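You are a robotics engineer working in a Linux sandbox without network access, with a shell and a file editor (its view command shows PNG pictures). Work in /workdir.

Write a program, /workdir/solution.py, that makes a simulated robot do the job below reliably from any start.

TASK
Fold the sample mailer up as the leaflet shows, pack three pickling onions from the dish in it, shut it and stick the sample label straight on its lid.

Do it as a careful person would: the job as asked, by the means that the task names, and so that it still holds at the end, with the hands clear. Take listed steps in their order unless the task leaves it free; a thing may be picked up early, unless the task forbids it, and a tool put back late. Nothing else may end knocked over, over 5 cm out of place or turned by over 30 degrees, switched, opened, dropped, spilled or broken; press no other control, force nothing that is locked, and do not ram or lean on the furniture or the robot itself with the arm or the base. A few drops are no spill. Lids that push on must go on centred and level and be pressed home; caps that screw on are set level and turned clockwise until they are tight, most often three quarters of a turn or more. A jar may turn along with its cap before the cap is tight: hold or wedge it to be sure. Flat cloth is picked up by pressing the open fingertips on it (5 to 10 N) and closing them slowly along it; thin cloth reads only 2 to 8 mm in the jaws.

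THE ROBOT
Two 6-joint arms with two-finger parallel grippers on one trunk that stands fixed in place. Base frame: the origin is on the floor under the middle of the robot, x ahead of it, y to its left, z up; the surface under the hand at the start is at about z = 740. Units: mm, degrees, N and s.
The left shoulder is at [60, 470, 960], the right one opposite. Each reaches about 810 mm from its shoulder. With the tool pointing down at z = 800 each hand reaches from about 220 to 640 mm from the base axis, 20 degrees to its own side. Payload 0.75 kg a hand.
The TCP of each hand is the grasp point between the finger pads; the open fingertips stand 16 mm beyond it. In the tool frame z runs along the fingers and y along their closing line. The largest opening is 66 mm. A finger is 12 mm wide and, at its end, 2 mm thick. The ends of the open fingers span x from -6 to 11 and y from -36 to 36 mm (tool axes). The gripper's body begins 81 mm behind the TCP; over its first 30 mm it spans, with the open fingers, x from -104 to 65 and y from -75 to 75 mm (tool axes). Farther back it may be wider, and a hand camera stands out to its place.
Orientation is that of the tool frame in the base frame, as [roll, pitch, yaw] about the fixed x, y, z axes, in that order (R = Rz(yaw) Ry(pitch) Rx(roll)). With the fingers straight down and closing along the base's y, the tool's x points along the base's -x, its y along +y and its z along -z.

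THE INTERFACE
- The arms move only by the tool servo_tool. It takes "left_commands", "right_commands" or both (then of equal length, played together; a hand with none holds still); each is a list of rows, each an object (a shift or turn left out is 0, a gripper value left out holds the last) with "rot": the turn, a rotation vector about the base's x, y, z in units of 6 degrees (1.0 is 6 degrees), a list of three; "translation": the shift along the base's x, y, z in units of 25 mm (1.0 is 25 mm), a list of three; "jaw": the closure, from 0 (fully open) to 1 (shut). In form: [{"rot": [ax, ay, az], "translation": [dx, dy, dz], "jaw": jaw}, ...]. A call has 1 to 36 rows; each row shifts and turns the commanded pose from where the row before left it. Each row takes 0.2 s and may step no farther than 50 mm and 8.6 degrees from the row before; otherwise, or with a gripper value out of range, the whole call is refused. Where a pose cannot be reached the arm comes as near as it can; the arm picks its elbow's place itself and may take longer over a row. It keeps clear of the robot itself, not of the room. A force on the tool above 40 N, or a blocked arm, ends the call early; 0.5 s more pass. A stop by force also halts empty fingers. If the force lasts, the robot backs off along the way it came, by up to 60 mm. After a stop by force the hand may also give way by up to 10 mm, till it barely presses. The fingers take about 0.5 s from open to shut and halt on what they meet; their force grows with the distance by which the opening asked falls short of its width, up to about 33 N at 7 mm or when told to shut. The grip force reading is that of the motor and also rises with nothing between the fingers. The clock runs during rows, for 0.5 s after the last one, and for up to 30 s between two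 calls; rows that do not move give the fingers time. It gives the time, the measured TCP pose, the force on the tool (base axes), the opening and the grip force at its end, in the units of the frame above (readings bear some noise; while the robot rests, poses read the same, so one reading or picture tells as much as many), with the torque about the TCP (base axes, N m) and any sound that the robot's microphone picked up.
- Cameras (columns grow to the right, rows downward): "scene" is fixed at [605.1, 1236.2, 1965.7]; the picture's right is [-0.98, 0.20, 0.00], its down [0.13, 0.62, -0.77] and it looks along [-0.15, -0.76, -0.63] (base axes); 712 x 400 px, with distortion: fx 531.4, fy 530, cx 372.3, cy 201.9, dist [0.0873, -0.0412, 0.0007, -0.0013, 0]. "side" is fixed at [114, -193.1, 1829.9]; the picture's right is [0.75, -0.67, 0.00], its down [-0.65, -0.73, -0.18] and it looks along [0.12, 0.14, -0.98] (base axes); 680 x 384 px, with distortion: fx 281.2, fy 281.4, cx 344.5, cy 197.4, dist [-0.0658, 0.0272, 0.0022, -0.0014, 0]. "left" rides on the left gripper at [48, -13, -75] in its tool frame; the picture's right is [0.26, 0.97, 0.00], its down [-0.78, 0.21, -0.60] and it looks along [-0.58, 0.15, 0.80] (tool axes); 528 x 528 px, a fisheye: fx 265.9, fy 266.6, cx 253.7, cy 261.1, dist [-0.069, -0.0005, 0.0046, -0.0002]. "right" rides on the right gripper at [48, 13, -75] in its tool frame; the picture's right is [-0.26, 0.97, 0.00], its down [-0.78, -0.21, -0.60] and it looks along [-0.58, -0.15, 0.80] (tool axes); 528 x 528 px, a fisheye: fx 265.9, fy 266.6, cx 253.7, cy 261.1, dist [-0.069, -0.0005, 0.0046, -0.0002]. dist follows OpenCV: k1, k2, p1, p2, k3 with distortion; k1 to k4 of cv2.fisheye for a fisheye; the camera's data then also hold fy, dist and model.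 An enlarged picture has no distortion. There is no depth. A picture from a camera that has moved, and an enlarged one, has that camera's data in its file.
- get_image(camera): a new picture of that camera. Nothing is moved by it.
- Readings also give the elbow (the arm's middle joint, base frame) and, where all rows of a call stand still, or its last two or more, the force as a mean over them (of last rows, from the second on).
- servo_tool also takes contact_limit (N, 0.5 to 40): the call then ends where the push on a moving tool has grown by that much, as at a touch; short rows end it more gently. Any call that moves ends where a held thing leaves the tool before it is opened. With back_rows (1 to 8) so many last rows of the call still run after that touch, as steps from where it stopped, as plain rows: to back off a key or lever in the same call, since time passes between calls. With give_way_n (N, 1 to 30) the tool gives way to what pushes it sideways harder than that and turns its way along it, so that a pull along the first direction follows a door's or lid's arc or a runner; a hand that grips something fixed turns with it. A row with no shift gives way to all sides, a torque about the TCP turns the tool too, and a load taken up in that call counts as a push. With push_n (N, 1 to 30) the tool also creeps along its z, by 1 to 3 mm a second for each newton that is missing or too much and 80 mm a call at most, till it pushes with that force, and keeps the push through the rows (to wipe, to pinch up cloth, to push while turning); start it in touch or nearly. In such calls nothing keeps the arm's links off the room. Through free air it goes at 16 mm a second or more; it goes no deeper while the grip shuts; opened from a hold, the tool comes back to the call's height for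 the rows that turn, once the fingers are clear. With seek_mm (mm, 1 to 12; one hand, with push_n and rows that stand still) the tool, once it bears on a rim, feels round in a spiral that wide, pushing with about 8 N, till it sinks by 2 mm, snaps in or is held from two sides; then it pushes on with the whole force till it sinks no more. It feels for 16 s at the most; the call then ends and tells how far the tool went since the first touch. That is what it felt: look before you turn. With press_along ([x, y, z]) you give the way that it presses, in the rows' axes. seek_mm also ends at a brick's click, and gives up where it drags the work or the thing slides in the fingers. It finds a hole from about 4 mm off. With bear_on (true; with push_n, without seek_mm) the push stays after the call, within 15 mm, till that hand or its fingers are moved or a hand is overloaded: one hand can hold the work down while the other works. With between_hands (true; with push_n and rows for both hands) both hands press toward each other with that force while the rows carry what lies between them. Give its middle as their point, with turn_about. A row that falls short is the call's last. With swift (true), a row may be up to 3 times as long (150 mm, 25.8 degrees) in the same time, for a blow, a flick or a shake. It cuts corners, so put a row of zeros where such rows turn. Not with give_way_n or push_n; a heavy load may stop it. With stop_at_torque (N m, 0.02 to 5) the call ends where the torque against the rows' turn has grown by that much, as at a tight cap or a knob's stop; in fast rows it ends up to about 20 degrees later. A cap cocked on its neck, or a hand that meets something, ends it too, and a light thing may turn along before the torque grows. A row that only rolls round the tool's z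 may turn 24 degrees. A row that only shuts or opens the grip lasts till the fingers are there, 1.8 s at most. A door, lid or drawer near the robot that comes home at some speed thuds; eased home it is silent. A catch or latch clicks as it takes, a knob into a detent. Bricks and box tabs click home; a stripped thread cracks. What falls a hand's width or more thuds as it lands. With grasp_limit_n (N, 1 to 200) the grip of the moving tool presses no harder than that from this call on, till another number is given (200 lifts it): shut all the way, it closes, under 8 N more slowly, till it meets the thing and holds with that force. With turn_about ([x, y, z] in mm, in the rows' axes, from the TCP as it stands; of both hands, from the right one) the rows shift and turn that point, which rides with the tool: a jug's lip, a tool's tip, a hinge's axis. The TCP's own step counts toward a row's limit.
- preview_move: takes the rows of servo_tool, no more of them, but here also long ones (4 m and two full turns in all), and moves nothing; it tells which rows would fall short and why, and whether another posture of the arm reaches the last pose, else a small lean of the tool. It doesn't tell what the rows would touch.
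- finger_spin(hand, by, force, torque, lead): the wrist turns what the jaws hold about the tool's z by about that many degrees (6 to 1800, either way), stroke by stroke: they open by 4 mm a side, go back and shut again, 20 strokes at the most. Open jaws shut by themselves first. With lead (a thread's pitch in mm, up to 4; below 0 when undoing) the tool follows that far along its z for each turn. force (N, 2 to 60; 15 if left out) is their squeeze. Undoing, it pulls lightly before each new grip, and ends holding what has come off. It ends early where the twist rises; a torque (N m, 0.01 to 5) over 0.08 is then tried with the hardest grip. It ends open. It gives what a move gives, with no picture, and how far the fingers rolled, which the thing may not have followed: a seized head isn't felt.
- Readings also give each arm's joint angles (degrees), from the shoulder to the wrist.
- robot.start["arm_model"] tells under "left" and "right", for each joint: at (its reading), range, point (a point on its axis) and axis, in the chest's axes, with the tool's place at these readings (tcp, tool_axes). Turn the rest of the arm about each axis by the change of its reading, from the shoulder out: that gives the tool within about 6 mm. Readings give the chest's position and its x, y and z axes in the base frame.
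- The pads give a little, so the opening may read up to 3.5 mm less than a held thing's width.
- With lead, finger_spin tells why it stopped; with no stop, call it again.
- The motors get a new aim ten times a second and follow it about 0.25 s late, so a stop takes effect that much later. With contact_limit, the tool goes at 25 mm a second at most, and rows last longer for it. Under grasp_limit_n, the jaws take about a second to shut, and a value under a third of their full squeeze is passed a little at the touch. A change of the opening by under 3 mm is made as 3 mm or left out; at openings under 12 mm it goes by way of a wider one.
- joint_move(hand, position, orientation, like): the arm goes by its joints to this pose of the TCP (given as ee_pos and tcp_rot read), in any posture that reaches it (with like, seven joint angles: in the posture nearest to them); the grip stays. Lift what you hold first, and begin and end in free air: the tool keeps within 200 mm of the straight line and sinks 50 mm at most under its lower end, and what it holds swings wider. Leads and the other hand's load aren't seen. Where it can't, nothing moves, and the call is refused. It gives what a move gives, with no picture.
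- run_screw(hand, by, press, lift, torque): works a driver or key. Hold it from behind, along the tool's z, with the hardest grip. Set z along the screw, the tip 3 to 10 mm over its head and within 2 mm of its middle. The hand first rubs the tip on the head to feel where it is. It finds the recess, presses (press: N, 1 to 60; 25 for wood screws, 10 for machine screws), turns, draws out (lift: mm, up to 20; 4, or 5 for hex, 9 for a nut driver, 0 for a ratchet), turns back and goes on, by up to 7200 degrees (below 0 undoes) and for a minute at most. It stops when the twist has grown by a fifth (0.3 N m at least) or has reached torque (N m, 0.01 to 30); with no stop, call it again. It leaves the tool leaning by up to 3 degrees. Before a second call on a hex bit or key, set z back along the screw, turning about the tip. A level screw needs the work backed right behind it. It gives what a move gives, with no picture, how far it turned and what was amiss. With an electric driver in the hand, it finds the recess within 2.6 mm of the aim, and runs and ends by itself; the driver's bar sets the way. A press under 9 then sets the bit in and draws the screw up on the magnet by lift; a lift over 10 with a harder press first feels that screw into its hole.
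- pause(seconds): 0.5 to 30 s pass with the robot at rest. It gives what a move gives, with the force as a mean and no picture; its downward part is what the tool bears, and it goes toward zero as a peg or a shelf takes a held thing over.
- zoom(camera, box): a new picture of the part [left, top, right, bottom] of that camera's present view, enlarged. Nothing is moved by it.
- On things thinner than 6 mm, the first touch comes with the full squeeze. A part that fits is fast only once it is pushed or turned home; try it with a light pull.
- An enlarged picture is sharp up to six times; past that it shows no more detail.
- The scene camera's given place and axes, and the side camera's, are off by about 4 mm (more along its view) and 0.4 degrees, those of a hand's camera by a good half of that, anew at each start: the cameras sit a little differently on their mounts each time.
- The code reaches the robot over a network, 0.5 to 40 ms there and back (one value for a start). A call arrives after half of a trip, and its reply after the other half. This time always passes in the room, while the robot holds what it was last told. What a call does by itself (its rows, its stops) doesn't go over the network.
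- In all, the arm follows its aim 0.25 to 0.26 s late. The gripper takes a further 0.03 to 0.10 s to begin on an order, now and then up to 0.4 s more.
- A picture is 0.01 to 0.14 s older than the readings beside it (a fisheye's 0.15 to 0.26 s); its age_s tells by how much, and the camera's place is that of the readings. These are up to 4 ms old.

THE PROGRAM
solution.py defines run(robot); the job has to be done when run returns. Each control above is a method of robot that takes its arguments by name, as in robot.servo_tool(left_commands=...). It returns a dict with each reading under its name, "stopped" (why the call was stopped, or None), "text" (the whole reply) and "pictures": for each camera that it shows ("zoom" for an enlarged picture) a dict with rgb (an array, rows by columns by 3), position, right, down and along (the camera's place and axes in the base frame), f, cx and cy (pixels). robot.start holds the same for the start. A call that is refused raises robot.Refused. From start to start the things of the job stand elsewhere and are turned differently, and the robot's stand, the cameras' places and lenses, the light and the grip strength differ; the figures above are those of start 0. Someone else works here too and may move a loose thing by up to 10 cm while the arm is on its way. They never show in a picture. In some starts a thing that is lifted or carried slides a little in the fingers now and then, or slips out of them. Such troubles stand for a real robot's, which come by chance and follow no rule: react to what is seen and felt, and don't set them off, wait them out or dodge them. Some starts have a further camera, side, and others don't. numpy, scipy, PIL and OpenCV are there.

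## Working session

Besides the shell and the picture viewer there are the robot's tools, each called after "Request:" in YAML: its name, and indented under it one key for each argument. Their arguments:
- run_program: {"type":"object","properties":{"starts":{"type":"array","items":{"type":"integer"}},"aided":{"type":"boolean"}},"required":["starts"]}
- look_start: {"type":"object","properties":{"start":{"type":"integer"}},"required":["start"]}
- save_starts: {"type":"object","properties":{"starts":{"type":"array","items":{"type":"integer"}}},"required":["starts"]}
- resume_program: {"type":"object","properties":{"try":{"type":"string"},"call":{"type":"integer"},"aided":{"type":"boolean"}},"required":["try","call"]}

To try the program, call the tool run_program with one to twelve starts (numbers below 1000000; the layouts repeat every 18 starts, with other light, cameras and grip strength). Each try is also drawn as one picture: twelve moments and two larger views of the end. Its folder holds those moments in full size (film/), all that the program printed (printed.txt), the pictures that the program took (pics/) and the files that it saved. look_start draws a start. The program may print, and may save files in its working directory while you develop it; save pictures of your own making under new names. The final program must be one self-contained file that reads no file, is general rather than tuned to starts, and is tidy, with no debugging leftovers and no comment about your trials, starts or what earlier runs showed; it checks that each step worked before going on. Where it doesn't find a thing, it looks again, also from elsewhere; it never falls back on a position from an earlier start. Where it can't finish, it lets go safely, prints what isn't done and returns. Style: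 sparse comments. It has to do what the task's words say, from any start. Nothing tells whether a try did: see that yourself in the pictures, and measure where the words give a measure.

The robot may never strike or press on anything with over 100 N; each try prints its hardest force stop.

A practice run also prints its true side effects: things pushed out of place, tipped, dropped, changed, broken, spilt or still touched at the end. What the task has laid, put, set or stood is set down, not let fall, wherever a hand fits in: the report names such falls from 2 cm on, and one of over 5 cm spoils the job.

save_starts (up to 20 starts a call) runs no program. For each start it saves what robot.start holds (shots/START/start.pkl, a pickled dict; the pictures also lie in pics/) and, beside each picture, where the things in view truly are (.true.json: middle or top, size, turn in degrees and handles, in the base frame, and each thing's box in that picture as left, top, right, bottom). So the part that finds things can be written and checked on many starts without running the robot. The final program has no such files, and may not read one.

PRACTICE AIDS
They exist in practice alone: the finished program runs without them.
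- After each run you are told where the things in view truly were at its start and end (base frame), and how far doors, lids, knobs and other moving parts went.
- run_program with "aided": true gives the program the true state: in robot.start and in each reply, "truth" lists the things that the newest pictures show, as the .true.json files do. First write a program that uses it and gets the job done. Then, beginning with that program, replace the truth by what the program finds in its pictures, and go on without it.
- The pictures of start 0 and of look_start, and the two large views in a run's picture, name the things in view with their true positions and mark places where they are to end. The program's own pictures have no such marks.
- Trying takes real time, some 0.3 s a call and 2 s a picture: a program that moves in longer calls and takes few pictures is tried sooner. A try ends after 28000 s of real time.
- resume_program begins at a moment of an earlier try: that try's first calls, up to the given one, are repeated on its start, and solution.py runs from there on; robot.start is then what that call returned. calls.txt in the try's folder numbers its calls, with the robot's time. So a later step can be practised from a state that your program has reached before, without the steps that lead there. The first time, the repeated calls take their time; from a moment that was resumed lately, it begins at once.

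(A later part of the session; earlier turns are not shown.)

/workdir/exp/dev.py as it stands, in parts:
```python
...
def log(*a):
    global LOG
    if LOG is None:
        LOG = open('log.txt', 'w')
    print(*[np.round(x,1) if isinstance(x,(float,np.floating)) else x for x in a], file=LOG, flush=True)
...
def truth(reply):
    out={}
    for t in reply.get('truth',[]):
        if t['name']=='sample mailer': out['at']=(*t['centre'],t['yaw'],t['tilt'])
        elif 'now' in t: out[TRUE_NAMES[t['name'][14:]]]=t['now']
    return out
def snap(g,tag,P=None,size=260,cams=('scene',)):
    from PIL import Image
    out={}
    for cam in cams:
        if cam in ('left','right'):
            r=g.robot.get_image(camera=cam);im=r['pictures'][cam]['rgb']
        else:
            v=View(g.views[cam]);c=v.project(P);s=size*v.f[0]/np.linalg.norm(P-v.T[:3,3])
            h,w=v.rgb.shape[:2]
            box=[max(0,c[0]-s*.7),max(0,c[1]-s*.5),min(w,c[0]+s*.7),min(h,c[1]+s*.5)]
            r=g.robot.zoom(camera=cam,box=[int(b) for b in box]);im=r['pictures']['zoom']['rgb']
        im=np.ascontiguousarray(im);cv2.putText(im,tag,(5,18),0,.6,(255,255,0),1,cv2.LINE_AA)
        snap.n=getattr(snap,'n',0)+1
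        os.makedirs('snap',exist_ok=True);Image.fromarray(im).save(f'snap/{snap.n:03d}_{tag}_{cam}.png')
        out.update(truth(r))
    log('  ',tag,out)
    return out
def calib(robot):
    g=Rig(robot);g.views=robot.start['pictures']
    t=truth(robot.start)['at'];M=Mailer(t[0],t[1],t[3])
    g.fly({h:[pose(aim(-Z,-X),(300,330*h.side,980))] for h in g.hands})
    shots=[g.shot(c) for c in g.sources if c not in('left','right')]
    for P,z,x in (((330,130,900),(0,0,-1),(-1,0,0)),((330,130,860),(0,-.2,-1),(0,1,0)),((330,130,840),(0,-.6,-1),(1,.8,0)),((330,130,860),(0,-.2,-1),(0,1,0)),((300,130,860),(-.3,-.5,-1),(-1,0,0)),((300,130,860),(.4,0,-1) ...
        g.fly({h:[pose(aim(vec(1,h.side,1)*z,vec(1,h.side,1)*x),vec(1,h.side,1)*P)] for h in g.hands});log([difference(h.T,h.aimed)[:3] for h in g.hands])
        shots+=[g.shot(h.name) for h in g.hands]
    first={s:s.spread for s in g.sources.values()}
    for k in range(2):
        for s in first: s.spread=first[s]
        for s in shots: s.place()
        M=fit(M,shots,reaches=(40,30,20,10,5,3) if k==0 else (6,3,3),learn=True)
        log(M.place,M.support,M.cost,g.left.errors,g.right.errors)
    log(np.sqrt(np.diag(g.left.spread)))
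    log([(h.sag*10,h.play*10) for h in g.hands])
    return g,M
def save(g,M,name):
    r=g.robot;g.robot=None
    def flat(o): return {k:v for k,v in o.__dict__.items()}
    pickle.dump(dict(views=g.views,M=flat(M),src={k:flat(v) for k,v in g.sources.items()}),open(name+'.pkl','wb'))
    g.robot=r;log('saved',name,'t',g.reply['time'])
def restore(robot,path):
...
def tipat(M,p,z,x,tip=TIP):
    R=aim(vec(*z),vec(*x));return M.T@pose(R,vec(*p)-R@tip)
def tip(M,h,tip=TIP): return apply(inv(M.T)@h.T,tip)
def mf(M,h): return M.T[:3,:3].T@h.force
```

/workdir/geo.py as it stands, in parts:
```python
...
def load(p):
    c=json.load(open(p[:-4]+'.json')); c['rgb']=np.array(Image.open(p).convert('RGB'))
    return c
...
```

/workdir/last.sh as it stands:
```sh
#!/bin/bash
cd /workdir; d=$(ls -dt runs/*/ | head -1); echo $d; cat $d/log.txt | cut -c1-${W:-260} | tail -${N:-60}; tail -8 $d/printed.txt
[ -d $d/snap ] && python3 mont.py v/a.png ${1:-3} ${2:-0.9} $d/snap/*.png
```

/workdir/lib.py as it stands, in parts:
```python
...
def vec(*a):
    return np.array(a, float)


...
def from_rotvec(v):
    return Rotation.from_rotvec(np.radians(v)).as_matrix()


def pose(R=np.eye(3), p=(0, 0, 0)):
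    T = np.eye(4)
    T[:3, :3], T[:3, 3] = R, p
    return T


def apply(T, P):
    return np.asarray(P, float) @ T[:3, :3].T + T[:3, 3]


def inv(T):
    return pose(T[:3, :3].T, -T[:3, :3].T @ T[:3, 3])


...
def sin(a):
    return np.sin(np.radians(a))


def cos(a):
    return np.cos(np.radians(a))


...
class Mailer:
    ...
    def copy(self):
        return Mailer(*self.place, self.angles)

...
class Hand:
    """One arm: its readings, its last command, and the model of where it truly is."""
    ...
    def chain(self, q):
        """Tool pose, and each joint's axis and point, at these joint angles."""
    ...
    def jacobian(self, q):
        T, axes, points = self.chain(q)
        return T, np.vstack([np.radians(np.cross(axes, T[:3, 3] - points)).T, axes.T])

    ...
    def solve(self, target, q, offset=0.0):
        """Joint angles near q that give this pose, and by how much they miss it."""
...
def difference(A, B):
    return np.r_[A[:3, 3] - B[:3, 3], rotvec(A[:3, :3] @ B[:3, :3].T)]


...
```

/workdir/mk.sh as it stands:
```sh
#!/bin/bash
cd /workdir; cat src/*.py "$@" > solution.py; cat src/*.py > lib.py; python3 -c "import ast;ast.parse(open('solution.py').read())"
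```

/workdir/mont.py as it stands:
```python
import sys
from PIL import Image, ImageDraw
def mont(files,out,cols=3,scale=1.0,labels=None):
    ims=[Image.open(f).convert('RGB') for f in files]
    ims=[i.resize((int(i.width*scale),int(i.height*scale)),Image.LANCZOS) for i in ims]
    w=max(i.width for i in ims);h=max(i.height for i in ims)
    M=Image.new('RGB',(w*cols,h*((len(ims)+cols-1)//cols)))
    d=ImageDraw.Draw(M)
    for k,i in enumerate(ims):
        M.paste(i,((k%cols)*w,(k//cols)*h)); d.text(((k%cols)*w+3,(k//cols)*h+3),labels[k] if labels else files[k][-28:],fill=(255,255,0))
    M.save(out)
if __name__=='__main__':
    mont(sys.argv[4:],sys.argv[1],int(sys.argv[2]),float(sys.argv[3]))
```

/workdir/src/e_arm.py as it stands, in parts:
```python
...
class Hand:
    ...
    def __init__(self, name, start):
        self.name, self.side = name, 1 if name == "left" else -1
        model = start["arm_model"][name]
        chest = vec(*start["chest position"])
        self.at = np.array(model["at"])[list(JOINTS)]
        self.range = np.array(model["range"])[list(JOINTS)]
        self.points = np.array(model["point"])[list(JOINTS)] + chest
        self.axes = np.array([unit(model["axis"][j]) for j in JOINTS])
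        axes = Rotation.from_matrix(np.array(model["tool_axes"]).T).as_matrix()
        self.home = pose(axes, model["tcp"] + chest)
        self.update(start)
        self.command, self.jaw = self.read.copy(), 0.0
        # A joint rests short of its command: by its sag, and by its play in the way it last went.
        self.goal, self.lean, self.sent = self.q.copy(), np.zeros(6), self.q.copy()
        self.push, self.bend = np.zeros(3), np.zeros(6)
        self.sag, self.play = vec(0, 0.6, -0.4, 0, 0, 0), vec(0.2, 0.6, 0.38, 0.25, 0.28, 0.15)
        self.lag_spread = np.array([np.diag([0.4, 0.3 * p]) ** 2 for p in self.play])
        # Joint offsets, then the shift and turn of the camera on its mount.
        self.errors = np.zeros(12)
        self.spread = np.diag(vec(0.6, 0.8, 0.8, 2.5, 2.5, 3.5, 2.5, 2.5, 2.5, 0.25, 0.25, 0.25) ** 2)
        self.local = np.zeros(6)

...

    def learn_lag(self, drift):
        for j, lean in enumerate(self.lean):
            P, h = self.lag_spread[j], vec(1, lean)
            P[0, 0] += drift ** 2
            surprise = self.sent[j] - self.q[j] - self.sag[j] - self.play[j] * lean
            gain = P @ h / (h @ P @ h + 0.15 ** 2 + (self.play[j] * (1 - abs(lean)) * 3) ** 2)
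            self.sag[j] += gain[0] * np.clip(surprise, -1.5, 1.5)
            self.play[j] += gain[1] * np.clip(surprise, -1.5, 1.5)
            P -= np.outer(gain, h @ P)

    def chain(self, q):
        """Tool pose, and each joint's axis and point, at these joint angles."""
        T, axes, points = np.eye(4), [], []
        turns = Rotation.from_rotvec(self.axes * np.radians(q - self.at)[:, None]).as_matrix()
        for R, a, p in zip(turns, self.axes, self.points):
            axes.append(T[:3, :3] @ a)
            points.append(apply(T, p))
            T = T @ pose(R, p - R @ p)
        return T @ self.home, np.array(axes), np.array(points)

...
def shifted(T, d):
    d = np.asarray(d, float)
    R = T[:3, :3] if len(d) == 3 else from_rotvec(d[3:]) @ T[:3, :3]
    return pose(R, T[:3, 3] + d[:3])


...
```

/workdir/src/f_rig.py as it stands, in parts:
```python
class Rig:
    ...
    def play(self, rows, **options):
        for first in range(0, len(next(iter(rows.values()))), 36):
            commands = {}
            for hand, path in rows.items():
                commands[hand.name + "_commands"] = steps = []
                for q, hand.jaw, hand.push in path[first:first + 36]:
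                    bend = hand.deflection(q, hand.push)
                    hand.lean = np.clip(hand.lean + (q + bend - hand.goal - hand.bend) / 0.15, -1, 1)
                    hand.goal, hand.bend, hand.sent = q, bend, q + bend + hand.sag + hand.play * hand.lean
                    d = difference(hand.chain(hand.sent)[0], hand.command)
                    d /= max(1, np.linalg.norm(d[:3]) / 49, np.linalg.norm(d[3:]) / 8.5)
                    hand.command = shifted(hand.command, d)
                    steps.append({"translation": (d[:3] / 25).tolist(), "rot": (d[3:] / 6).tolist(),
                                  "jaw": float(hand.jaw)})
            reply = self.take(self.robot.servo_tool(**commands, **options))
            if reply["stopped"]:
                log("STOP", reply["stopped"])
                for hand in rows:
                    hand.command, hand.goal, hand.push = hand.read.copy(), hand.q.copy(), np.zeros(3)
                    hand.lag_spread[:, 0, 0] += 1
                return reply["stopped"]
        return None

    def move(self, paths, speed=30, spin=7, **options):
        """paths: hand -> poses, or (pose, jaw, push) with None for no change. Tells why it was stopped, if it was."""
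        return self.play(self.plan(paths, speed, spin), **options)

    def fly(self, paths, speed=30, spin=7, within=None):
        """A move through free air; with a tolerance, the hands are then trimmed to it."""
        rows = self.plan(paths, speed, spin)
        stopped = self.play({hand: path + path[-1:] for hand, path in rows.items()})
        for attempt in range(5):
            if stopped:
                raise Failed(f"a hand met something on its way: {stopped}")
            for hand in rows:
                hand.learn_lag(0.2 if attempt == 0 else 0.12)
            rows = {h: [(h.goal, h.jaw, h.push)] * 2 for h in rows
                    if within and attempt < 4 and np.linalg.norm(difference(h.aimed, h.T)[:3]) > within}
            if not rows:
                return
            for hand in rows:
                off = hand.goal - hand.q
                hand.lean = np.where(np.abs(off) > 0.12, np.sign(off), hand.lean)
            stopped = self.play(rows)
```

Request:
run_program:
  starts: [7,20]

```text
start 7: the program ran to its end; ended at 269 s after 136 calls; force stops 0; side effects: none; picture: runs/017_start7/film.png
truly, at the start (base frame, mm): sample mailer middle [338.0, -23.0, 741.0], turned -60.0 degrees; pickling onion middle [272.0, 278.0, 764.0], turned -90.0 degrees; sample mailer inside top [341.0, -21.0, 743.0], turned -60.0 degrees; pickling onion middle [348.0, 272.0, 765.0], turned -90.0 degrees; pickling onion middle [424.0, 277.0, 763.0], turned -90.0 degrees; sample label middle [338.0, -425.0, 815.0], turned -69.0 degrees; sample mailer front wall middle [261.0, -67.0, 741.0], turned to 0.0 degrees (shut 90.0, open 0.0); sample mailer right outer wall middle [403.0, -136.0, 741.0], turned to -0.0 degrees (shut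 90.0, open 0.0); sample mailer right front ear middle [322.0, -170.0, 741.0], turned to -0.0 degrees (shut 90.0, open 0.0); dish middle [348.0, 277.0, 749.0], turned -90.0 degrees; sample mailer right wall top middle [421.0, -167.0, 741.0], turned to 0.0 degrees (shut 90.0, open 0.0); sample mailer left back ear middle [353.0, 125.0, 741.0], turned to 0.0 degrees (shut 90.0, open 0.0); sample mailer left lid wing middle [435.0, 162.0, 741.0], turned to 0.0 degrees (shut 90.0, open 0.0); sample mailer back wall middle [415.0, 22.0, 741.0], turned to -0.0 degrees (shut 90.0, open 0.0); sample mailer right back ear middle [473.0, -83.0, 741.0], turned to 0.0 degrees (shut 90.0, open 0.0); sample mailer right inner wall middle [439.0, -198.0, 741.0], turned to 0.0 degrees (shut 90.0, open 0.0)
truly, at the end (base frame, mm): sample mailer middle [338.0, -23.0, 741.0], turned -60.0 degrees; pickling onion middle [272.0, 278.0, 764.0], turned -90.0 degrees; sample mailer inside top [341.0, -21.0, 743.0], turned -60.0 degrees; pickling onion middle [348.0, 272.0, 765.0], turned -90.0 degrees; pickling onion middle [424.0, 277.0, 763.0], turned -90.0 degrees; sample label middle [338.0, -425.0, 815.0], turned -69.0 degrees; dish middle [348.0, 277.0, 749.0], turned -90.0 degrees; sample mailer left lid wing middle [435.0, 162.0, 741.0], turned to 0.0 degrees (shut 90.0, open 0.0); sample mailer right inner wall middle [439.0, -198.0, 741.0], turned to 0.0 degrees (shut 90.0, open 0.0); sample mailer right wall top middle [421.0, -167.0, 741.0], turned to 0.0 degrees (shut 90.0, open 0.0); sample mailer right outer wall middle [403.0, -136.0, 741.0], turned to -0.0 degrees (shut 90.0, open 0.0); sample mailer left back ear middle [353.0, 125.0, 741.0], turned to 0.0 degrees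 (shut 90.0, open 0.0); sample mailer right back ear middle [473.0, -83.0, 741.0], turned to 0.0 degrees (shut 90.0, open 0.0); sample mailer tuck flap middle [563.0, 108.0, 741.0], turned to -0.0 degrees (shut 90.0, open 0.0); label feeder middle [374.0, -411.0, 777.0], turned -69.0 degrees; sample mailer right front ear middle [322.0, -170.0, 741.0], turned to -0.0 degrees (shut 90.0, open 0.0)
truly, parts that move: sample mailer front wall turns from 90 (shut) to 0 (open) degrees: 0 at the start, 0 to 0 on the way, 0 at the end; sample mailer right outer wall turns from 90 (shut) to 0 (open) degrees: -0 at the start, -0 to -0 on the way, -0 at the end; sample mailer right front ear turns from 90 (shut) to 0 (open) degrees: -0 at the start, -0 to -0 on the way, -0 at the end; sample mailer right wall top turns from 90 (shut) to 0 (open) degrees: 0 at the start, 0 to 0 on the way, 0 at the end; sample mailer left back ear turns from 90 (shut) to 0 (open) degrees: 0 at the start, 0 to 0 on the way, 0 at the end; sample mailer left lid wing turns from 90 (shut) to 0 (open) degrees: 0 at the start, 0 to 0 on the way, 0 at the end; sample mailer back wall turns from 90 (shut) to 0 (open) degrees: -0 at the start, -0 to -0 on the way, -0 at the end; sample mailer right back ear turns from 90 (shut) to 0 (open) degrees: 0 at the start, 0 to 0 on the way, 0 at the end

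start 20: the program ran to its end; ended at 262 s after 136 calls; force stops 0; side effects: none; picture: runs/017_start20/film.png
truly, at the start (base frame, mm): sample mailer middle [288.0, 27.0, 741.0], turned -80.0 degrees; pickling onion middle [400.0, 262.0, 763.0], turned -157.0 degrees; sample mailer inside top [292.0, 27.0, 743.0], turned -80.0 degrees; pickling onion middle [341.0, 402.0, 764.0], turned -157.0 degrees; pickling onion middle [365.0, 330.0, 765.0], turned -157.0 degrees; sample label middle [334.0, -396.0, 815.0], turned -107.0 degrees; dish middle [370.0, 332.0, 749.0], turned -157.0 degrees; sample mailer left lid wing middle [442.0, 167.0, 741.0], turned to 0.0 degrees (shut 90.0, open 0.0); sample mailer right back ear middle [395.0, -76.0, 741.0], turned to 0.0 degrees (shut 90.0, open 0.0); sample mailer back wall middle [375.0, 42.0, 741.0], turned to -0.0 degrees (shut 90.0, open 0.0); sample mailer right outer wall middle [310.0, -102.0, 741.0], turned to -0.0 degrees (shut 90.0, open 0.0); sample mailer left back ear middle [353.0, 160.0, 741.0], turned to 0.0 degrees (shut 90.0, open 0.0); sample mailer right wall top middle [317.0, -138.0, 741.0], turned to 0.0 degrees (shut 90.0, open 0.0); sample mailer right lid wing middle [481.0, -52.0, 741.0], turned to 0.0 degrees (shut 90.0, open 0.0); sample mailer left inner wall middle [252.0, 226.0, 741.0], turned to 0.0 degrees (shut 90.0, open 0.0); sample mailer lid middle [461.0, 57.0, 741.0], turned to -0.0 degrees (shut 90.0, open 0.0)
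truly, at the end (base frame, mm): sample mailer middle [288.0, 27.0, 741.0], turned -80.0 degrees; pickling onion middle [400.0, 262.0, 763.0], turned -157.0 degrees; sample mailer inside top [292.0, 27.0, 743.0], turned -80.0 degrees; pickling onion middle [341.0, 402.0, 764.0], turned -157.0 degrees; pickling onion middle [365.0, 330.0, 765.0], turned -157.0 degrees; sample label middle [334.0, -396.0, 815.0], turned -107.0 degrees; sample mailer right inner wall middle [323.0, -172.0, 741.0], turned to 0.0 degrees (shut 90.0, open 0.0); sample mailer right wall top middle [317.0, -138.0, 741.0], turned to 0.0 degrees (shut 90.0, open 0.0); dish middle [370.0, 332.0, 749.0], turned -157.0 degrees; label feeder middle [371.0, -406.0, 777.0], turned -107.0 degrees; sample mailer right front ear middle [222.0, -107.0, 741.0], turned to -0.0 degrees (shut 90.0, open 0.0); sample mailer right outer wall middle [310.0, -102.0, 741.0], turned to -0.0 degrees (shut 90.0, open 0.0); sample mailer left inner wall middle [252.0, 226.0, 741.0], turned to 0.0 degrees (shut 90.0, open 0.0); sample mailer left back ear middle [353.0, 160.0, 741.0], turned to 0.0 degrees (shut 90.0, open 0.0); sample mailer left wall top middle [259.0, 191.0, 741.0], turned to 0.0 degrees (shut 90.0, open 0.0); sample mailer left lid wing middle [442.0, 167.0, 741.0], turned to 0.0 degrees (shut 90.0, open 0.0)
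truly, parts that move: sample mailer left lid wing turns from 90 (shut) to 0 (open) degrees: 0 at the start, 0 to 0 on the way, 0 at the end; sample mailer right back ear turns from 90 (shut) to 0 (open) degrees: 0 at the start, 0 to 0 on the way, 0 at the end; sample mailer back wall turns from 90 (shut) to 0 (open) degrees: -0 at the start, -0 to -0 on the way, -0 at the end; sample mailer right outer wall turns from 90 (shut) to 0 (open) degrees: -0 at the start, -0 to -0 on the way, -0 at the end; sample mailer left back ear turns from 90 (shut) to 0 (open) degrees: 0 at the start, 0 to 0 on the way, 0 at the end; sample mailer right wall top turns from 90 (shut) to 0 (open) degrees: 0 at the start, 0 to 0 on the way, 0 at the end; sample mailer right lid wing turns from 90 (shut) to 0 (open) degrees: 0 at the start, 0 to 0 on the way, 0 at the end; sample mailer left inner wall turns from 90 (shut) to 0 (open) degrees: 0 at the start, 0 to 0 on the way, 0 at the end
```

```bash
cd /workdir; cat > t.py <<'E'
import pickle,numpy as np,glob
np.set_printoptions(precision=2,suppress=True,linewidth=200)
for f in sorted(glob.glob('runs/*/rec.pkl'))[-2:]:
  D=pickle.load(open(f,'rb'))
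  for name in('left','right'):
    d=[x for x in D if x[0]==name];print(f,name)
    e=np.array([x[1]-x[2] for x in d]);lean=np.array([x[3] for x in d])
    for j in range(6):
        A=[];tau=[]
        for x in d:
            T,ax,pt=x[4];a=ax[j];g=np.array([0,0,1.])
            m=lambda v:a@np.cross(v,g)
            wr=T[:3,3]-200*T[:3,2]
            A.append([1,m(wr-pt[j])/400*(j<3),m(pt[2]-pt[1])/300*(j==1),m(T[:3,2])*(j<5),m(T[:3,0]),m(T[:3,1])])
            tau.append(a@(np.cross(T[:3,3]-pt[j],x[5])/1000+x[6]))
        A=np.array(A);A=np.c_[A,lean[:,j],lean[:,j]*(np.abs(A[:,1])-np.abs(A[:,1]).mean() if j<3 else np.abs(A[:,3])-np.abs(A[:,3]).mean())]
        c=np.linalg.solve(A.T@A+1e-2*np.eye(8),A.T@e[:,j])
        c2=np.linalg.solve(A.T@A+1e-2*np.eye(8),A.T@tau)
        print(j,c,'res %.2f'%np.std(A@c-e[:,j]),'| tau',c2[[0,1,3,4,6]],'%.2f'%np.std(A@c2-tau))
E
python3 t.py
```

```text
runs/017_start20/rec.pkl left
0 [0.11 0.   0.   0.   0.   0.   0.14 0.  ] res 0.45 | tau [-0.08  0.    0.    0.   -0.1 ] 0.46
1 [ 2.56  4.1  -1.84  0.4   0.64  0.26  0.7   0.77] res 0.20 | tau [-2.06 -3.66 -0.98 -0.1  -0.95] 0.66
2 [-0.67 -2.28  0.    0.13 -0.95 -0.19  0.29  0.61] res 0.26 | tau [ 7.43 11.22  0.41 -0.15 -1.34] 0.83
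3 [-0.    0.    0.    1.48  1.55  0.96  0.27 -0.24] res 0.65 | tau [-0.01  0.    0.05  0.01 -0.12] 0.23
4 [-1.23  0.    0.   -0.02  1.39  0.29  0.19 -0.4 ] res 0.29 | tau [-0.2   0.   -0.89 -0.11 -0.24] 0.97
5 [ 0.01  0.    0.    0.   -2.36 -1.53  0.07  0.  ] res 1.25 | tau [ 0.01  0.    0.   -0.03 -0.01] 0.05
runs/017_start20/rec.pkl right
0 [0.12 0.   0.   0.   0.   0.   0.13 0.  ] res 0.41 | tau [-0.05  0.    0.    0.   -0.12] 0.56
1 [ 3.58  4.74 -2.54  0.04  0.45 -0.67  0.64  0.53] res 0.25 | tau [-4.62 -8.21  0.01 -0.21 -0.58] 0.85
2 [-0.28 -1.26  0.   -0.18 -0.74  0.94  0.4   0.77] res 0.33 | tau [ 4.99  7.29  0.48 -0.01 -2.21] 0.78
3 [ 0.06  0.    0.    1.84  1.27 -2.03  0.06  0.2 ] res 1.12 | tau [-0.01  0.   -0.04  0.04 -0.06] 0.25
4 [-1.72  0.    0.    0.8   1.   -1.58  0.18  0.12] res 0.37 | tau [-0.05  0.   -0.7  -0.31  0.18] 1.29
5 [ 0.17  0.    0.    0.   -2.04  0.69  0.29  0.  ] res 1.62 | tau [ 0.    0.    0.    0.03 -0.01] 0.04
runs/017_start7/rec.pkl left
0 [-0.05  0.    0.    0.    0.    0.    0.19  0.  ] res 0.44 | tau [ 0.06  0.    0.    0.   -0.09] 0.43
1 [ 2.78  3.99 -1.83  0.13  0.43  0.41  0.68  0.39] res 0.22 | tau [-3.1  -5.27 -0.13 -0.21 -0.9 ] 0.68
2 [-0.73 -1.72  0.   -0.26 -0.88 -0.52  0.35  0.48] res 0.26 | tau [ 1.69  2.35  0.38 -0.39 -1.39] 0.83
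3 [-0.2   0.    0.    1.62  1.25  1.12  0.07  0.69] res 0.93 | tau [ 0.02  0.   -0.13  0.09 -0.05] 0.22
4 [-1.24  0.    0.    0.94  1.36  0.87  0.08 -0.06] res 0.34 | tau [ 0.06  0.    0.5  -0.47 -0.04] 1.05
5 [ 0.13  0.    0.    0.   -1.66 -1.15  0.16  0.  ] res 1.38 | tau [ 0.    0.    0.   -0.01 -0.01] 0.04
runs/017_start7/rec.pkl right
0 [0.24 0.   0.   0.   0.   0.   0.24 0.  ] res 0.45 | tau [-0.04  0.    0.    0.   -0.09] 0.43
1 [ 2.94  3.08 -0.77  0.42  0.29 -0.68  0.61  0.5 ] res 0.36 | tau [ 0.67  0.79  0.48  0.46 -0.65] 0.83
2 [-1.42 -2.18  0.   -0.44 -0.46  0.89  0.36 -0.92] res 0.41 | tau [ 5.48  8.68  0.55  0.43 -1.77] 1.12
3 [-0.    0.    0.    1.81  1.14 -1.66  0.27 -0.75] res 0.85 | tau [ 0.05  0.   -0.29 -0.01 -0.05] 0.23
4 [-1.53  0.    0.    0.73  0.89 -1.35  0.15  0.17] res 0.42 | tau [-0.45  0.    0.25  0.55 -0.04] 1.33
5 [ 0.37  0.    0.    0.   -2.83  1.6   0.08  0.  ] res 1.29 | tau [ 0.    0.    0.   -0.02 -0.02] 0.04
```

```bash
cd /workdir; cat > t.py <<'E'
import pickle,numpy as np,glob
from lib import *
np.set_printoptions(precision=2,suppress=True,linewidth=200)
start=pickle.load(open('shots/7/start.pkl','rb'))
for f in sorted(glob.glob('runs/017*/rec.pkl')):
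  D=pickle.load(open(f,'rb'))
  for name in('left','right'):
    h=Hand(name,start)
    d=[x for x in D if x[0]==name];print(f,name)
    C=[h.chain(x[1])[0] for x in d]
    def res(p):
        out=[]
        for x,c in zip(d,C):
            T,J=h.jacobian(x[2]+p[:6]+p[12:18]*x[3])
            cmd=pose(c[:3,:3]@from_rotvec(p[9:12]),c[:3,3]+p[6:9])
            out.append(np.linalg.solve(J,difference(cmd,T)))
        return np.array(out)
    r=least_squares(lambda p:res(p).ravel(),np.zeros(18))
    print(r.x[:6],r.x[6:12],r.x[12:],res(r.x).std(0), res(r.x).mean(0))
E
python3 t.py
```

```text
runs/017_start20/rec.pkl left
[-0.05 -0.93 -0.44  0.04  0.08  4.02] [ 2.4  -0.5   7.54  0.4  -1.02 -4.01] [0.16 0.7  0.33 0.19 0.17 0.09] [0.14 0.26 0.25 0.22 0.22 0.31] [-0. -0.  0. -0. -0. -0.]
runs/017_start20/rec.pkl right
[-0.12 -0.69 -0.57  0.08  0.   75.75] [ 0.52  0.71 10.12 -1.49  0.17 75.91] [0.15 0.65 0.45 0.11 0.22 0.12] [0.15 0.28 0.25 0.27 0.23 0.29] [ 0.  0.  0.  0. -0.  0.]
runs/017_start7/rec.pkl left
[ -0.06  -1.01  -0.42   0.08   0.14 -45.94] [-0.16 -0.84  7.99  0.32 -1.1  45.96] [0.19 0.62 0.37 0.16 0.16 0.14] [0.19 0.3  0.22 0.18 0.24 0.23] [ 0.  0.  0. -0. -0. -0.]
runs/017_start7/rec.pkl right
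[  -0.03   -0.88   -0.49    0.08    0.12 -129.52] [  -0.96   -1.06   10.27    0.12   -1.38 -129.5 ] [0.21 0.56 0.37 0.17 0.18 0.15] [0.16 0.41 0.35 0.26 0.22 0.35] [-0.    0.    0.    0.   -0.01 -0.  ]
```

```bash
cd /workdir; cat > t.py <<'E'
import pickle,numpy as np,glob
from lib import *
np.set_printoptions(precision=2,suppress=True,linewidth=200)
start=pickle.load(open('shots/7/start.pkl','rb'))
print([start[n+'_tcp_rot'] for n in('left','right')],[start[n+'_ee_pos'] for n in('left','right')])
for f in sorted(glob.glob('runs/017*/rec.pkl')):
  D=pickle.load(open(f,'rb'))
  for name in('left','right'):
    h=Hand(name,start)
    d=[x for x in D if x[0]==name];print(f,name)
    C=[h.chain(x[1])[0] for x in d]
    pre=[]
    for x,c in zip(d,C):
        T,ax,pt=x[4];J=h.jacobian(x[2])[1]
        m=lambda j,v:ax[j]@np.cross(v,Z)
        wr=T[:3,3]-200*T[:3,2];gp=T[:3,3]-120*T[:3,2]
        A=np.zeros((6,20))
        A[:,:3]=-np.linalg.inv(J)[:,:3];A[:,3:6]=-np.linalg.inv(J)[:,3:]@T[:3,:3]
        A[range(6),range(6,12)]=x[3]
        A[1,12]=m(1,gp-pt[1])/400;A[2,13]=m(2,gp-pt[2])/300;A[1,14]=m(1,pt[2]-pt[1])/300
        A[3,15]=m(3,T[:3,2]);A[4,16]=m(4,T[:3,2])
        A[1,17]=x[3][1]*(abs(A[1,12])-1);A[2,18]=x[3][2]*(abs(A[2,13])-1)
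        A[4,19]=m(4,T[:3,0])
        pre.append((A,np.linalg.solve(J,difference(c,T))))
    A=np.concatenate([p[0] for p in pre]);b=np.concatenate([p[1] for p in pre])
    for use in (list(range(20)),list(range(14))):
        c=np.linalg.lstsq(A[:,use],b,rcond=None)[0]
        r=(A[:,use]@c-b).reshape(-1,6)
        cart=np.array([h.jacobian(x[2])[1][:3]@rr for x,rr in zip(d,r)])
        print(c[:6],c[6:12],c[12:],r.std(0),cart.std(0))
E
python3 t.py
```

```text
[[179.6, -0.7, 179.9], [-179.2, -0.6, -179.7]] [[360.3, 210.6, 1049.4], [341.4, -86.0, 1032.2]]
runs/017_start20/rec.pkl left
[ 2.68 -1.13  7.02  0.37 -1.04  0.04] [0.16 0.73 0.33 0.19 0.16 0.09] [ 0.67  0.52  0.36  0.35  0.14  0.64  0.21 -0.04] [0.14 0.18 0.25 0.21 0.21 0.31] [0.99 0.78 0.96]
[ 2.42 -0.89  7.31  0.36 -1.04  0.04] [0.16 0.7  0.31 0.19 0.17 0.09] [0.93 0.47] [0.14 0.21 0.25 0.23 0.22 0.31] [1.01 0.79 1.1 ]
runs/017_start20/rec.pkl right
[ 0.68  1.27  9.75 -1.22 -0.77  0.09] [0.15 0.71 0.48 0.11 0.2  0.11] [ 0.5   0.68  0.31  0.41  0.29  0.8   0.39 -0.14] [0.16 0.21 0.25 0.26 0.2  0.29] [0.98 0.98 0.89]
[ 0.51  1.05 10.02 -1.21 -0.75  0.09] [0.15 0.66 0.44 0.11 0.21 0.11] [0.71 0.66] [0.15 0.25 0.25 0.28 0.22 0.3 ] [0.93 1.   1.23]
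runs/017_start7/rec.pkl left
[ 0.03 -1.39  7.26  0.67 -0.89  0.07] [0.19 0.71 0.37 0.15 0.15 0.14] [0.81 0.47 0.36 0.39 0.34 0.72 0.11 0.  ] [0.18 0.19 0.22 0.17 0.22 0.22] [0.8  1.24 0.95]
[-0.38 -1.07  7.53  0.67 -0.89  0.06] [0.19 0.67 0.36 0.16 0.16 0.14] [1.07 0.35] [0.18 0.23 0.22 0.19 0.24 0.22] [0.82 1.27 1.24]
runs/017_start7/rec.pkl right
[-0.89 -0.82  9.53 -0.94 -0.63  0.01] [0.21 0.62 0.48 0.17 0.18 0.13] [ 0.66  0.47  0.48  0.39  0.02  0.69  1.08 -0.02] [0.16 0.3  0.35 0.26 0.22 0.34] [1.46 0.89 1.08]
[-1.06 -0.98  9.82 -0.94 -0.63  0.  ] [0.21 0.59 0.36 0.17 0.18 0.14] [0.94 0.43] [0.16 0.34 0.36 0.26 0.22 0.34] [1.49 0.9  1.37]
```

```bash
cd /workdir
python3 - <<'E'
s=open('src/e_arm.py').read()
i=s.index("        self.command, self.jaw = ");j=s.index("        # Joint offsets, then")
s=s[:i]+'''        self.jaw, self.push = 0.0, np.zeros(3)
        self.goal, self.bend, self.lean = self.q.copy(), np.zeros(6), np.zeros(6)
        # A joint rests short of its command: by its play in the way it last went, and by its sag.
        self.lag = vec(0.18, 0.7, 0.4, 0.16, 0.18, 0.12, 0.66, 0.53, 0.38, 0.38, 0.2, 0.7, 0.4)
        self.lag_spread = np.diag(np.r_[2, 2, 3, 0.8, 0.5, 0.2, 0.03 + 0.12 * self.lag] ** 2)
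        self.command = self.chain(self.q + self.lag_terms(self.q) @ self.lag)[0]
'''+s[j:]
i=s.index("    def learn_lag");j=s.index("    def chain")
s=s[:i]+'''    def lag_terms(self, q):
        T, axes, points = self.chain(q)
        weight = T[:3, 3] - 120 * T[:3, 2]
        levers = ((1, (weight - points[1]) / 400), (2, (weight - points[2]) / 300),
                  (1, (points[2] - points[1]) / 300), (3, T[:3, 2]), (4, T[:3, 2]))
        A = np.hstack([np.diag(self.lean), np.zeros((6, 7))])
        for k, (j, lever) in enumerate(levers):
            A[j, 6 + k] = axes[j] @ np.cross(lever, Z)
        for j in (1, 2):
            A[j, 10 + j] = self.lean[j] * (abs(A[j, 5 + j]) - 1)
        return A

    def learn_lag(self, drift):
        """Refines the lag, and where the command really lies, from a hand at rest in free air."""
        J, P = self.jacobian(self.q)[1], self.lag_spread
        P[:3, :3] += np.eye(3) * drift ** 2
        H = np.hstack([-np.eye(6), J @ self.lag_terms(self.q)])
        H[3:, 3:6] = -self.read[:3, :3]
        noise = J @ np.diag((0.25 + self.lag[:6] * (1 - np.abs(self.lean))) ** 2) @ J.T + 0.01 * np.eye(6)
        gain = P @ H.T @ np.linalg.inv(H @ P @ H.T + noise)
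        step = gain @ (difference(self.command, self.read) - H[:, 6:] @ self.lag)
        self.lag_spread = P - gain @ H @ P
        self.lag = self.lag + step[6:]
        self.command = shifted(self.command, np.r_[step[:3], self.read[:3, :3] @ step[3:6]])

'''+s[j:]
open('src/e_arm.py','w').write(s)
s=open('src/f_rig.py').read()
s=s.replace('''                    hand.goal, hand.bend, hand.sent = q, bend, q + bend + hand.sag + hand.play * hand.lean
                    d = difference(hand.chain(hand.sent)[0], hand.command)
''','''                    hand.goal, hand.bend = q, bend
                    d = difference(hand.chain(q + bend + hand.lag_terms(q) @ hand.lag)[0], hand.command)
''')
s=s.replace("hand.lag_spread[:, 0, 0] += 1","hand.lag_spread[:6, :6] += np.diag([5, 5, 8, 1, 1, 1]) ** 2")
s=s.replace("hand.learn_lag(0.2 if attempt == 0 else 0.12)","hand.learn_lag(0.2 if attempt == 0 else 1.0)")
open('src/f_rig.py','w').write(s)
s=open('exp/dev.py').read()
s=s.replace("log([(h.sag*10,h.play*10) for h in g.hands])","log([h.lag*10 for h in g.hands])")
open('exp/dev.py','w').write(s)
E
cat > exp/e7.py <<'E'

def run(robot):
    g,M=calib(robot);save(g,M,'s0')
    L,R=g.hands
    F=lambda *f:M.T[:3,:3]@vec(*f)
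    LOW=vec(2,-33.5,16)
    hold=lambda w:tipat(M,(-60,0,w),(0.6,0,-1),(0,-1,0))
    tool=lambda u,w,t=25:tipat(M,(u,0,w),(-sin(t),0,-cos(t)),(0,-1,0),LOW)
    def rep(t):
        a=truth(g.reply);log(t,tip(M,R,LOW),mf(M,R),[a.get(k) for k in('outerR','topR','innerR')],a.get('at'))
    g.fly({L:[(hold(15),1)],R:[(tool(240,15),0)]},within=1.5);rep('trim')
    g.move({L:[hold(3),(hold(3),None,F(0,0,-8))],R:[tool(240,3),(tool(240,3),None,F(0,0,-2))]},speed=5)
    at=apply(M.T,(130,0,50))
    rep('down')
    g.move({R:[(tool(233,3),None,F(-7,0,0))]*2},speed=3);rep('push')
    g.move({R:[tool(232,12)]},speed=1.5);rep('push')
    g.move({R:[tool(228,24),(tool(215,35),None,F(-3,0,0))]},speed=3);rep('push')
    g.move({R:[(tool(190,30,40),None,F(0,0,0))]},speed=4);rep('up');snap(g,'up',at,260)
    arc=lambda a,r=55:tool(98.3+r*cos(a),1.5+r*sin(a),max(-10,min(45,80-a)))
    for a in (30,60,90,120):
        g.move({R:[arc(b) for b in range(20,a+1,10)]},speed=6);rep(a);snap(g,f'to{a}',at,260)
        g.move({R:[arc(b) for b in range(a,9,-10)]},speed=6);rep(a);snap(g,f'from{a}',at,260)
E
sed -i "s/    log('  ',tag,out)/    if say: log('  ',tag,out)/; s/def snap(g,tag,P=None,size=260,cams=('scene',)):/def snap(g,tag,P=None,size=260,cams=('scene',),say=False):/" exp/dev.py
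./mk.sh exp/dev.py exp/e7.py
```

```text
(no output)
```

Request:
run_program:
  starts: [7]
  aided: true

```text
start 7: the program ran to its end; ended at 68 s after 45 calls; force stops 0; side effects: ship box is still touched; picture: runs/018_start7/film.png
truly, at the start (base frame, mm): sample mailer middle [338.0, -23.0, 741.0], turned -60.0 degrees; pickling onion middle [272.0, 278.0, 764.0], turned -90.0 degrees; sample mailer inside top [341.0, -21.0, 743.0], turned -60.0 degrees; pickling onion middle [348.0, 272.0, 765.0], turned -90.0 degrees; pickling onion middle [424.0, 277.0, 763.0], turned -90.0 degrees; sample label middle [338.0, -425.0, 815.0], turned -69.0 degrees; sample mailer front wall middle [261.0, -67.0, 741.0], turned to 0.0 degrees (shut 90.0, open 0.0); sample mailer right outer wall middle [403.0, -136.0, 741.0], turned to -0.0 degrees (shut 90.0, open 0.0); sample mailer right front ear middle [322.0, -170.0, 741.0], turned to -0.0 degrees (shut 90.0, open 0.0); dish middle [348.0, 277.0, 749.0], turned -90.0 degrees; sample mailer right wall top middle [421.0, -167.0, 741.0], turned to 0.0 degrees (shut 90.0, open 0.0); sample mailer left back ear middle [353.0, 125.0, 741.0], turned to 0.0 degrees (shut 90.0, open 0.0); sample mailer left lid wing middle [435.0, 162.0, 741.0], turned to 0.0 degrees (shut 90.0, open 0.0); sample mailer back wall middle [415.0, 22.0, 741.0], turned to -0.0 degrees (shut 90.0, open 0.0); sample mailer right back ear middle [473.0, -83.0, 741.0], turned to 0.0 degrees (shut 90.0, open 0.0); sample mailer right inner wall middle [439.0, -198.0, 741.0], turned to 0.0 degrees (shut 90.0, open 0.0)
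truly, at the end (base frame, mm): sample mailer middle [337.0, -22.0, 741.0], turned -60.0 degrees; pickling onion middle [272.0, 278.0, 764.0], turned -90.0 degrees; sample mailer inside top [341.0, -20.0, 743.0], turned -60.0 degrees; pickling onion middle [348.0, 272.0, 765.0], turned -90.0 degrees; pickling onion middle [424.0, 277.0, 763.0], turned -90.0 degrees; sample label middle [338.0, -425.0, 815.0], turned -69.0 degrees; sample mailer right outer wall middle [403.0, -136.0, 742.0], turned to 0.3 degrees (shut 90.0, open 0.0); sample mailer right wall top middle [421.0, -167.0, 742.0], turned to -0.2 degrees (shut 90.0, open 0.0); sample mailer left outer wall middle [272.0, 91.0, 742.0], turned to 0.1 degrees (shut 90.0, open 0.0); sample mailer right inner wall middle [439.0, -197.0, 742.0], turned to -0.1 degrees (shut 90.0, open 0.0); sample mailer right front ear middle [322.0, -170.0, 742.0], turned to 0.0 degrees (shut 90.0, open 0.0); sample mailer left wall top middle [254.0, 122.0, 742.0], turned to -0.0 degrees (shut 90.0, open 0.0); sample mailer right back ear middle [474.0, -82.0, 742.0], turned to 0.0 degrees (shut 90.0, open 0.0); sample mailer left back ear middle [353.0, 126.0, 742.0], turned to 0.0 degrees (shut 90.0, open 0.0); sample mailer left front ear middle [201.0, 38.0, 742.0], turned to 0.0 degrees (shut 90.0, open 0.0); sample mailer back wall middle [415.0, 23.0, 741.0], turned to 0.0 degrees (shut 90.0, open 0.0)
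truly, parts that move: sample mailer front wall turns from 90 (shut) to 0 (open) degrees: 0 at the start, 0 to 0.1 on the way, 0.1 at the end; sample mailer right outer wall turns from 90 (shut) to 0 (open) degrees: -0 at the start, -0 to 1.3 on the way, 0.3 at the end; sample mailer right front ear turns from 90 (shut) to 0 (open) degrees: -0 at the start, -0 to -0 on the way, 0 at the end; sample mailer right wall top turns from 90 (shut) to 0 (open) degrees: 0 at the start, -0.2 to 2.2 on the way, -0.2 at the end; sample mailer left back ear turns from 90 (shut) to 0 (open) degrees: 0 at the start, 0 to 0 on the way, 0 at the end; sample mailer left lid wing turns from 90 (shut) to 0 (open) degrees: 0 at the start, 0 to 0 on the way, 0 at the end; sample mailer back wall turns from 90 (shut) to 0 (open) degrees: -0 at the start, -0 to -0 on the way, 0 at the end; sample mailer right back ear turns from 90 (shut) to 0 (open) degrees: 0 at the start, 0 to 0 on the way, 0 at the end
```

```bash
cd /workdir; W=200 ./last.sh 3 0.7
```

```text
runs/018_start7/
[array([ 0.9,  1.2, -2.4]), array([ 0.5,  1.5, -2.8])]
[array([-0.8, -1.4, -0. ]), array([0.4, 0.6, 0.9])]
[array([ 0.1, -1. ,  0.3]), array([1. , 0.2, 3.3])]
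[array([ 0.1, -0.3, -0. ]), array([-0.2, -1.3, -0.5])]
[array([ 0.2, -0.7,  0.5]), array([ 0.5, -0.8, -0. ])]
[array([-1.4, -1.7,  1.7]), array([-0.1,  0.2, -0. ])]
[341.2 -23.8 -60.1] 2551.5 11.1 [-0.3 -0.2  0.5  1.1 -2.3  1.7 -2.1  1.2  0.8 -0.2 -0.1 -0. ] [-0.4 -0.2 -0.1  2.2 -0.7 -4.   0.5  0.6  1.1 -0.2 -0.1 -0. ]
[341.7 -23.5 -60.1] 2558.9 2.2 [-0.3 -0.2  0.6  1.1 -2.3  1.6 -2.3  1.   1.5 -0.2 -0.2 -0. ] [-0.4 -0.2 -0.2  2.3 -0.7 -4.1  0.4  0.6  1.7 -0.2 -0.1 -0. ]
[0.2 0.3 0.4 0.1 0.2 0.4 0.6 0.6 1.3 0.1 0.1 0.2]
[array([1.9, 7.2, 4.4, 1.6, 2.1, 1.2, 6.8, 5.1, 3.9, 3.8, 2. , 7. , 3.9]), array([1.6, 6.7, 3.8, 1.6, 1.8, 1.3, 6.9, 5.3, 3.9, 3.8, 2. , 6.9, 4. ])]
saved s0 t 20.0
trim [241.   -0.7  14.2] [ 1.2  3.1 -5.8] [-0.0, 0.0, 0.0] (338.0, -23.0, 741.0, -60.0, 0)
down [240.5   0.4   3.5] [-0.2 -1.8  6.4] [-0.0, -0.0, -0.0] (338.0, -23.0, 741.0, -60.0, 0)
push [230.4   0.3   3.9] [ 7.6  7.8 -5.8] [0.2, -0.0, 0.0] (337.0, -22.0, 741.0, -60.0, 0)
push [229.6   0.3  11.4] [ 7.4  7.7 -6.3] [1.3, 2.2, 2.1] (337.0, -22.0, 741.0, -60.0, 0)
push [202.7  -2.   34.8] [ 0.8 10.8 -5.5] [0.3, -0.2, -0.1] (337.0, -22.0, 741.0, -60.0, 0)
up [189.5  -0.6  29.3] [-0.8 -9.4  2.5] [0.3, -0.2, -0.1] (337.0, -22.0, 741.0, -60.0, 0)
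30 [145.9  -0.2  27.3] [ 0.5 10.  -6.9] [0.3, -0.2, -0.1] (337.0, -22.0, 741.0, -60.0, 0)
30 [150.4  -0.5  10.5] [ 0.1 -9.7  4.2] [0.3, -0.2, -0.1] (337.0, -22.0, 741.0, -60.0, 0)
60 [123.   -0.4  49.4] [ 0.5 -1.  -4.3] [0.3, -0.2, None] (337.0, -22.0, 741.0, -60.0, 0)
60 [151.4  -0.4  11.4] [-0.6 -8.7  4.6] [0.3, -0.2, -0.1] (337.0, -22.0, 741.0, -60.0, 0)
90 [96.5 -1.7 55.7] [  5.1 -10.9   1.4] [0.3, -0.2, None] (337.0, -22.0, 741.0, -60.0, 0)
90 [151.8  -1.2  11.3] [ 0.2 -7.7  4. ] [0.3, -0.2, -0.1] (337.0, -22.0, 741.0, -60.0, 0)
120 [76.9  0.4 52. ] [  8.4 -11.5   6.3] [0.3, None, None] (337.0, -22.0, 741.0, -60.0, 0)
120 [152.4  -0.7  10.1] [-0.6 -8.4  3.6] [0.3, -0.2, -0.1] (337.0, -22.0, 741.0, -60.0, 0)
```

View /workdir/v/a.png

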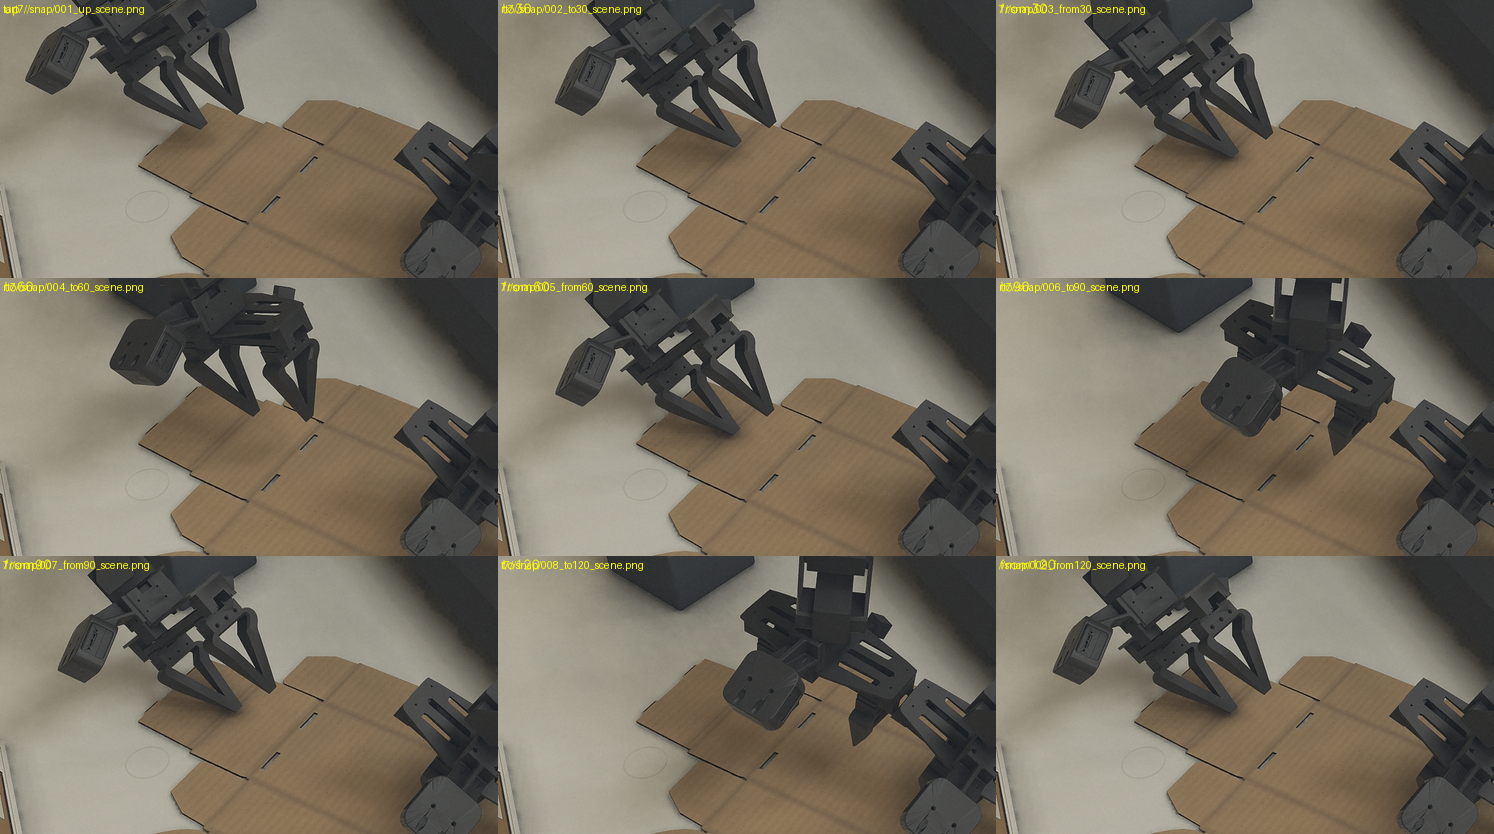

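```bash
cd /workdir; cat >> exp/dev.py <<'E'
def follow(g,M,T0):
    """dev: shift M by the true change of place since T0 (truth 'at')"""
    a=truth(g.reply).get('at')
    if a is None: return T0
    M.place=M.place+vec(a[0]-T0[0],a[1]-T0[1],a[3]-T0[3]);return a
E
cat > exp/e9.py <<'E'

def run(robot):
    g,M=restore(robot,'/workdir/runs/018_start7/s0.pkl')
    L,R=g.hands
    F=lambda *f:M.T[:3,:3]@vec(*f)
    LOW=vec(2,-33.5,16)
    hold=lambda w:tipat(M,(-60,0,w),(0.6,0,-1),(0,-1,0))
    at=apply(M.T,(230,0,10))
    def rep(t):
        a=truth(g.reply);log(t,tip(M,R,LOW),mf(M,R),[a.get(k) for k in('outerR','topR','innerR')])
    g.fly({L:[(hold(15),1)]},within=1.5)
    g.move({L:[hold(3),(hold(3),None,F(0,0,-10))]},speed=5)
    T0=(338,-23,0,-60)
    for t,down,f in ((8,4,7),(8,4,3),(20,4,7),(20,4,12)):
        log('---',t,down,f)
        tool=lambda u,w:tipat(M,(u,0,w),(-sin(t),0,-cos(t)),(0,-1,0),LOW)
        g.fly({R:[(tool(239,15),0)]},within=1.5)
        snap(g,'above',at,60)
        g.move({R:[tool(239,3),(tool(239,3),None,F(0,0,-down))]},speed=5)
        T0=follow(g,M,T0)
        rep('down')
        g.move({R:[(tool(233,3),None,F(-9,0,-down)),(tool(233,3),None,F(-f,0,-1))]},speed=3);rep('push')
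        snap(g,'push',at,60)
        for w in (7,11,15,20,26,32):
            g.move({R:[(tool(233-w*w/200,w),None,F(-f,0,0))]},speed=2);rep(w)
            if w in (11,32):snap(g,f'up{w}',at,60)
        g.move({R:[(tool(233,32),None,F(0,0,0)),tool(260,30)]},speed=5);rep('off')
        g.move({R:[tool(260,60),tool(222,60),tool(222,3),tool(222,40)]},speed=10);rep('flat')
E
./mk.sh exp/dev.py exp/e9.py
```

```text
(no output)
```

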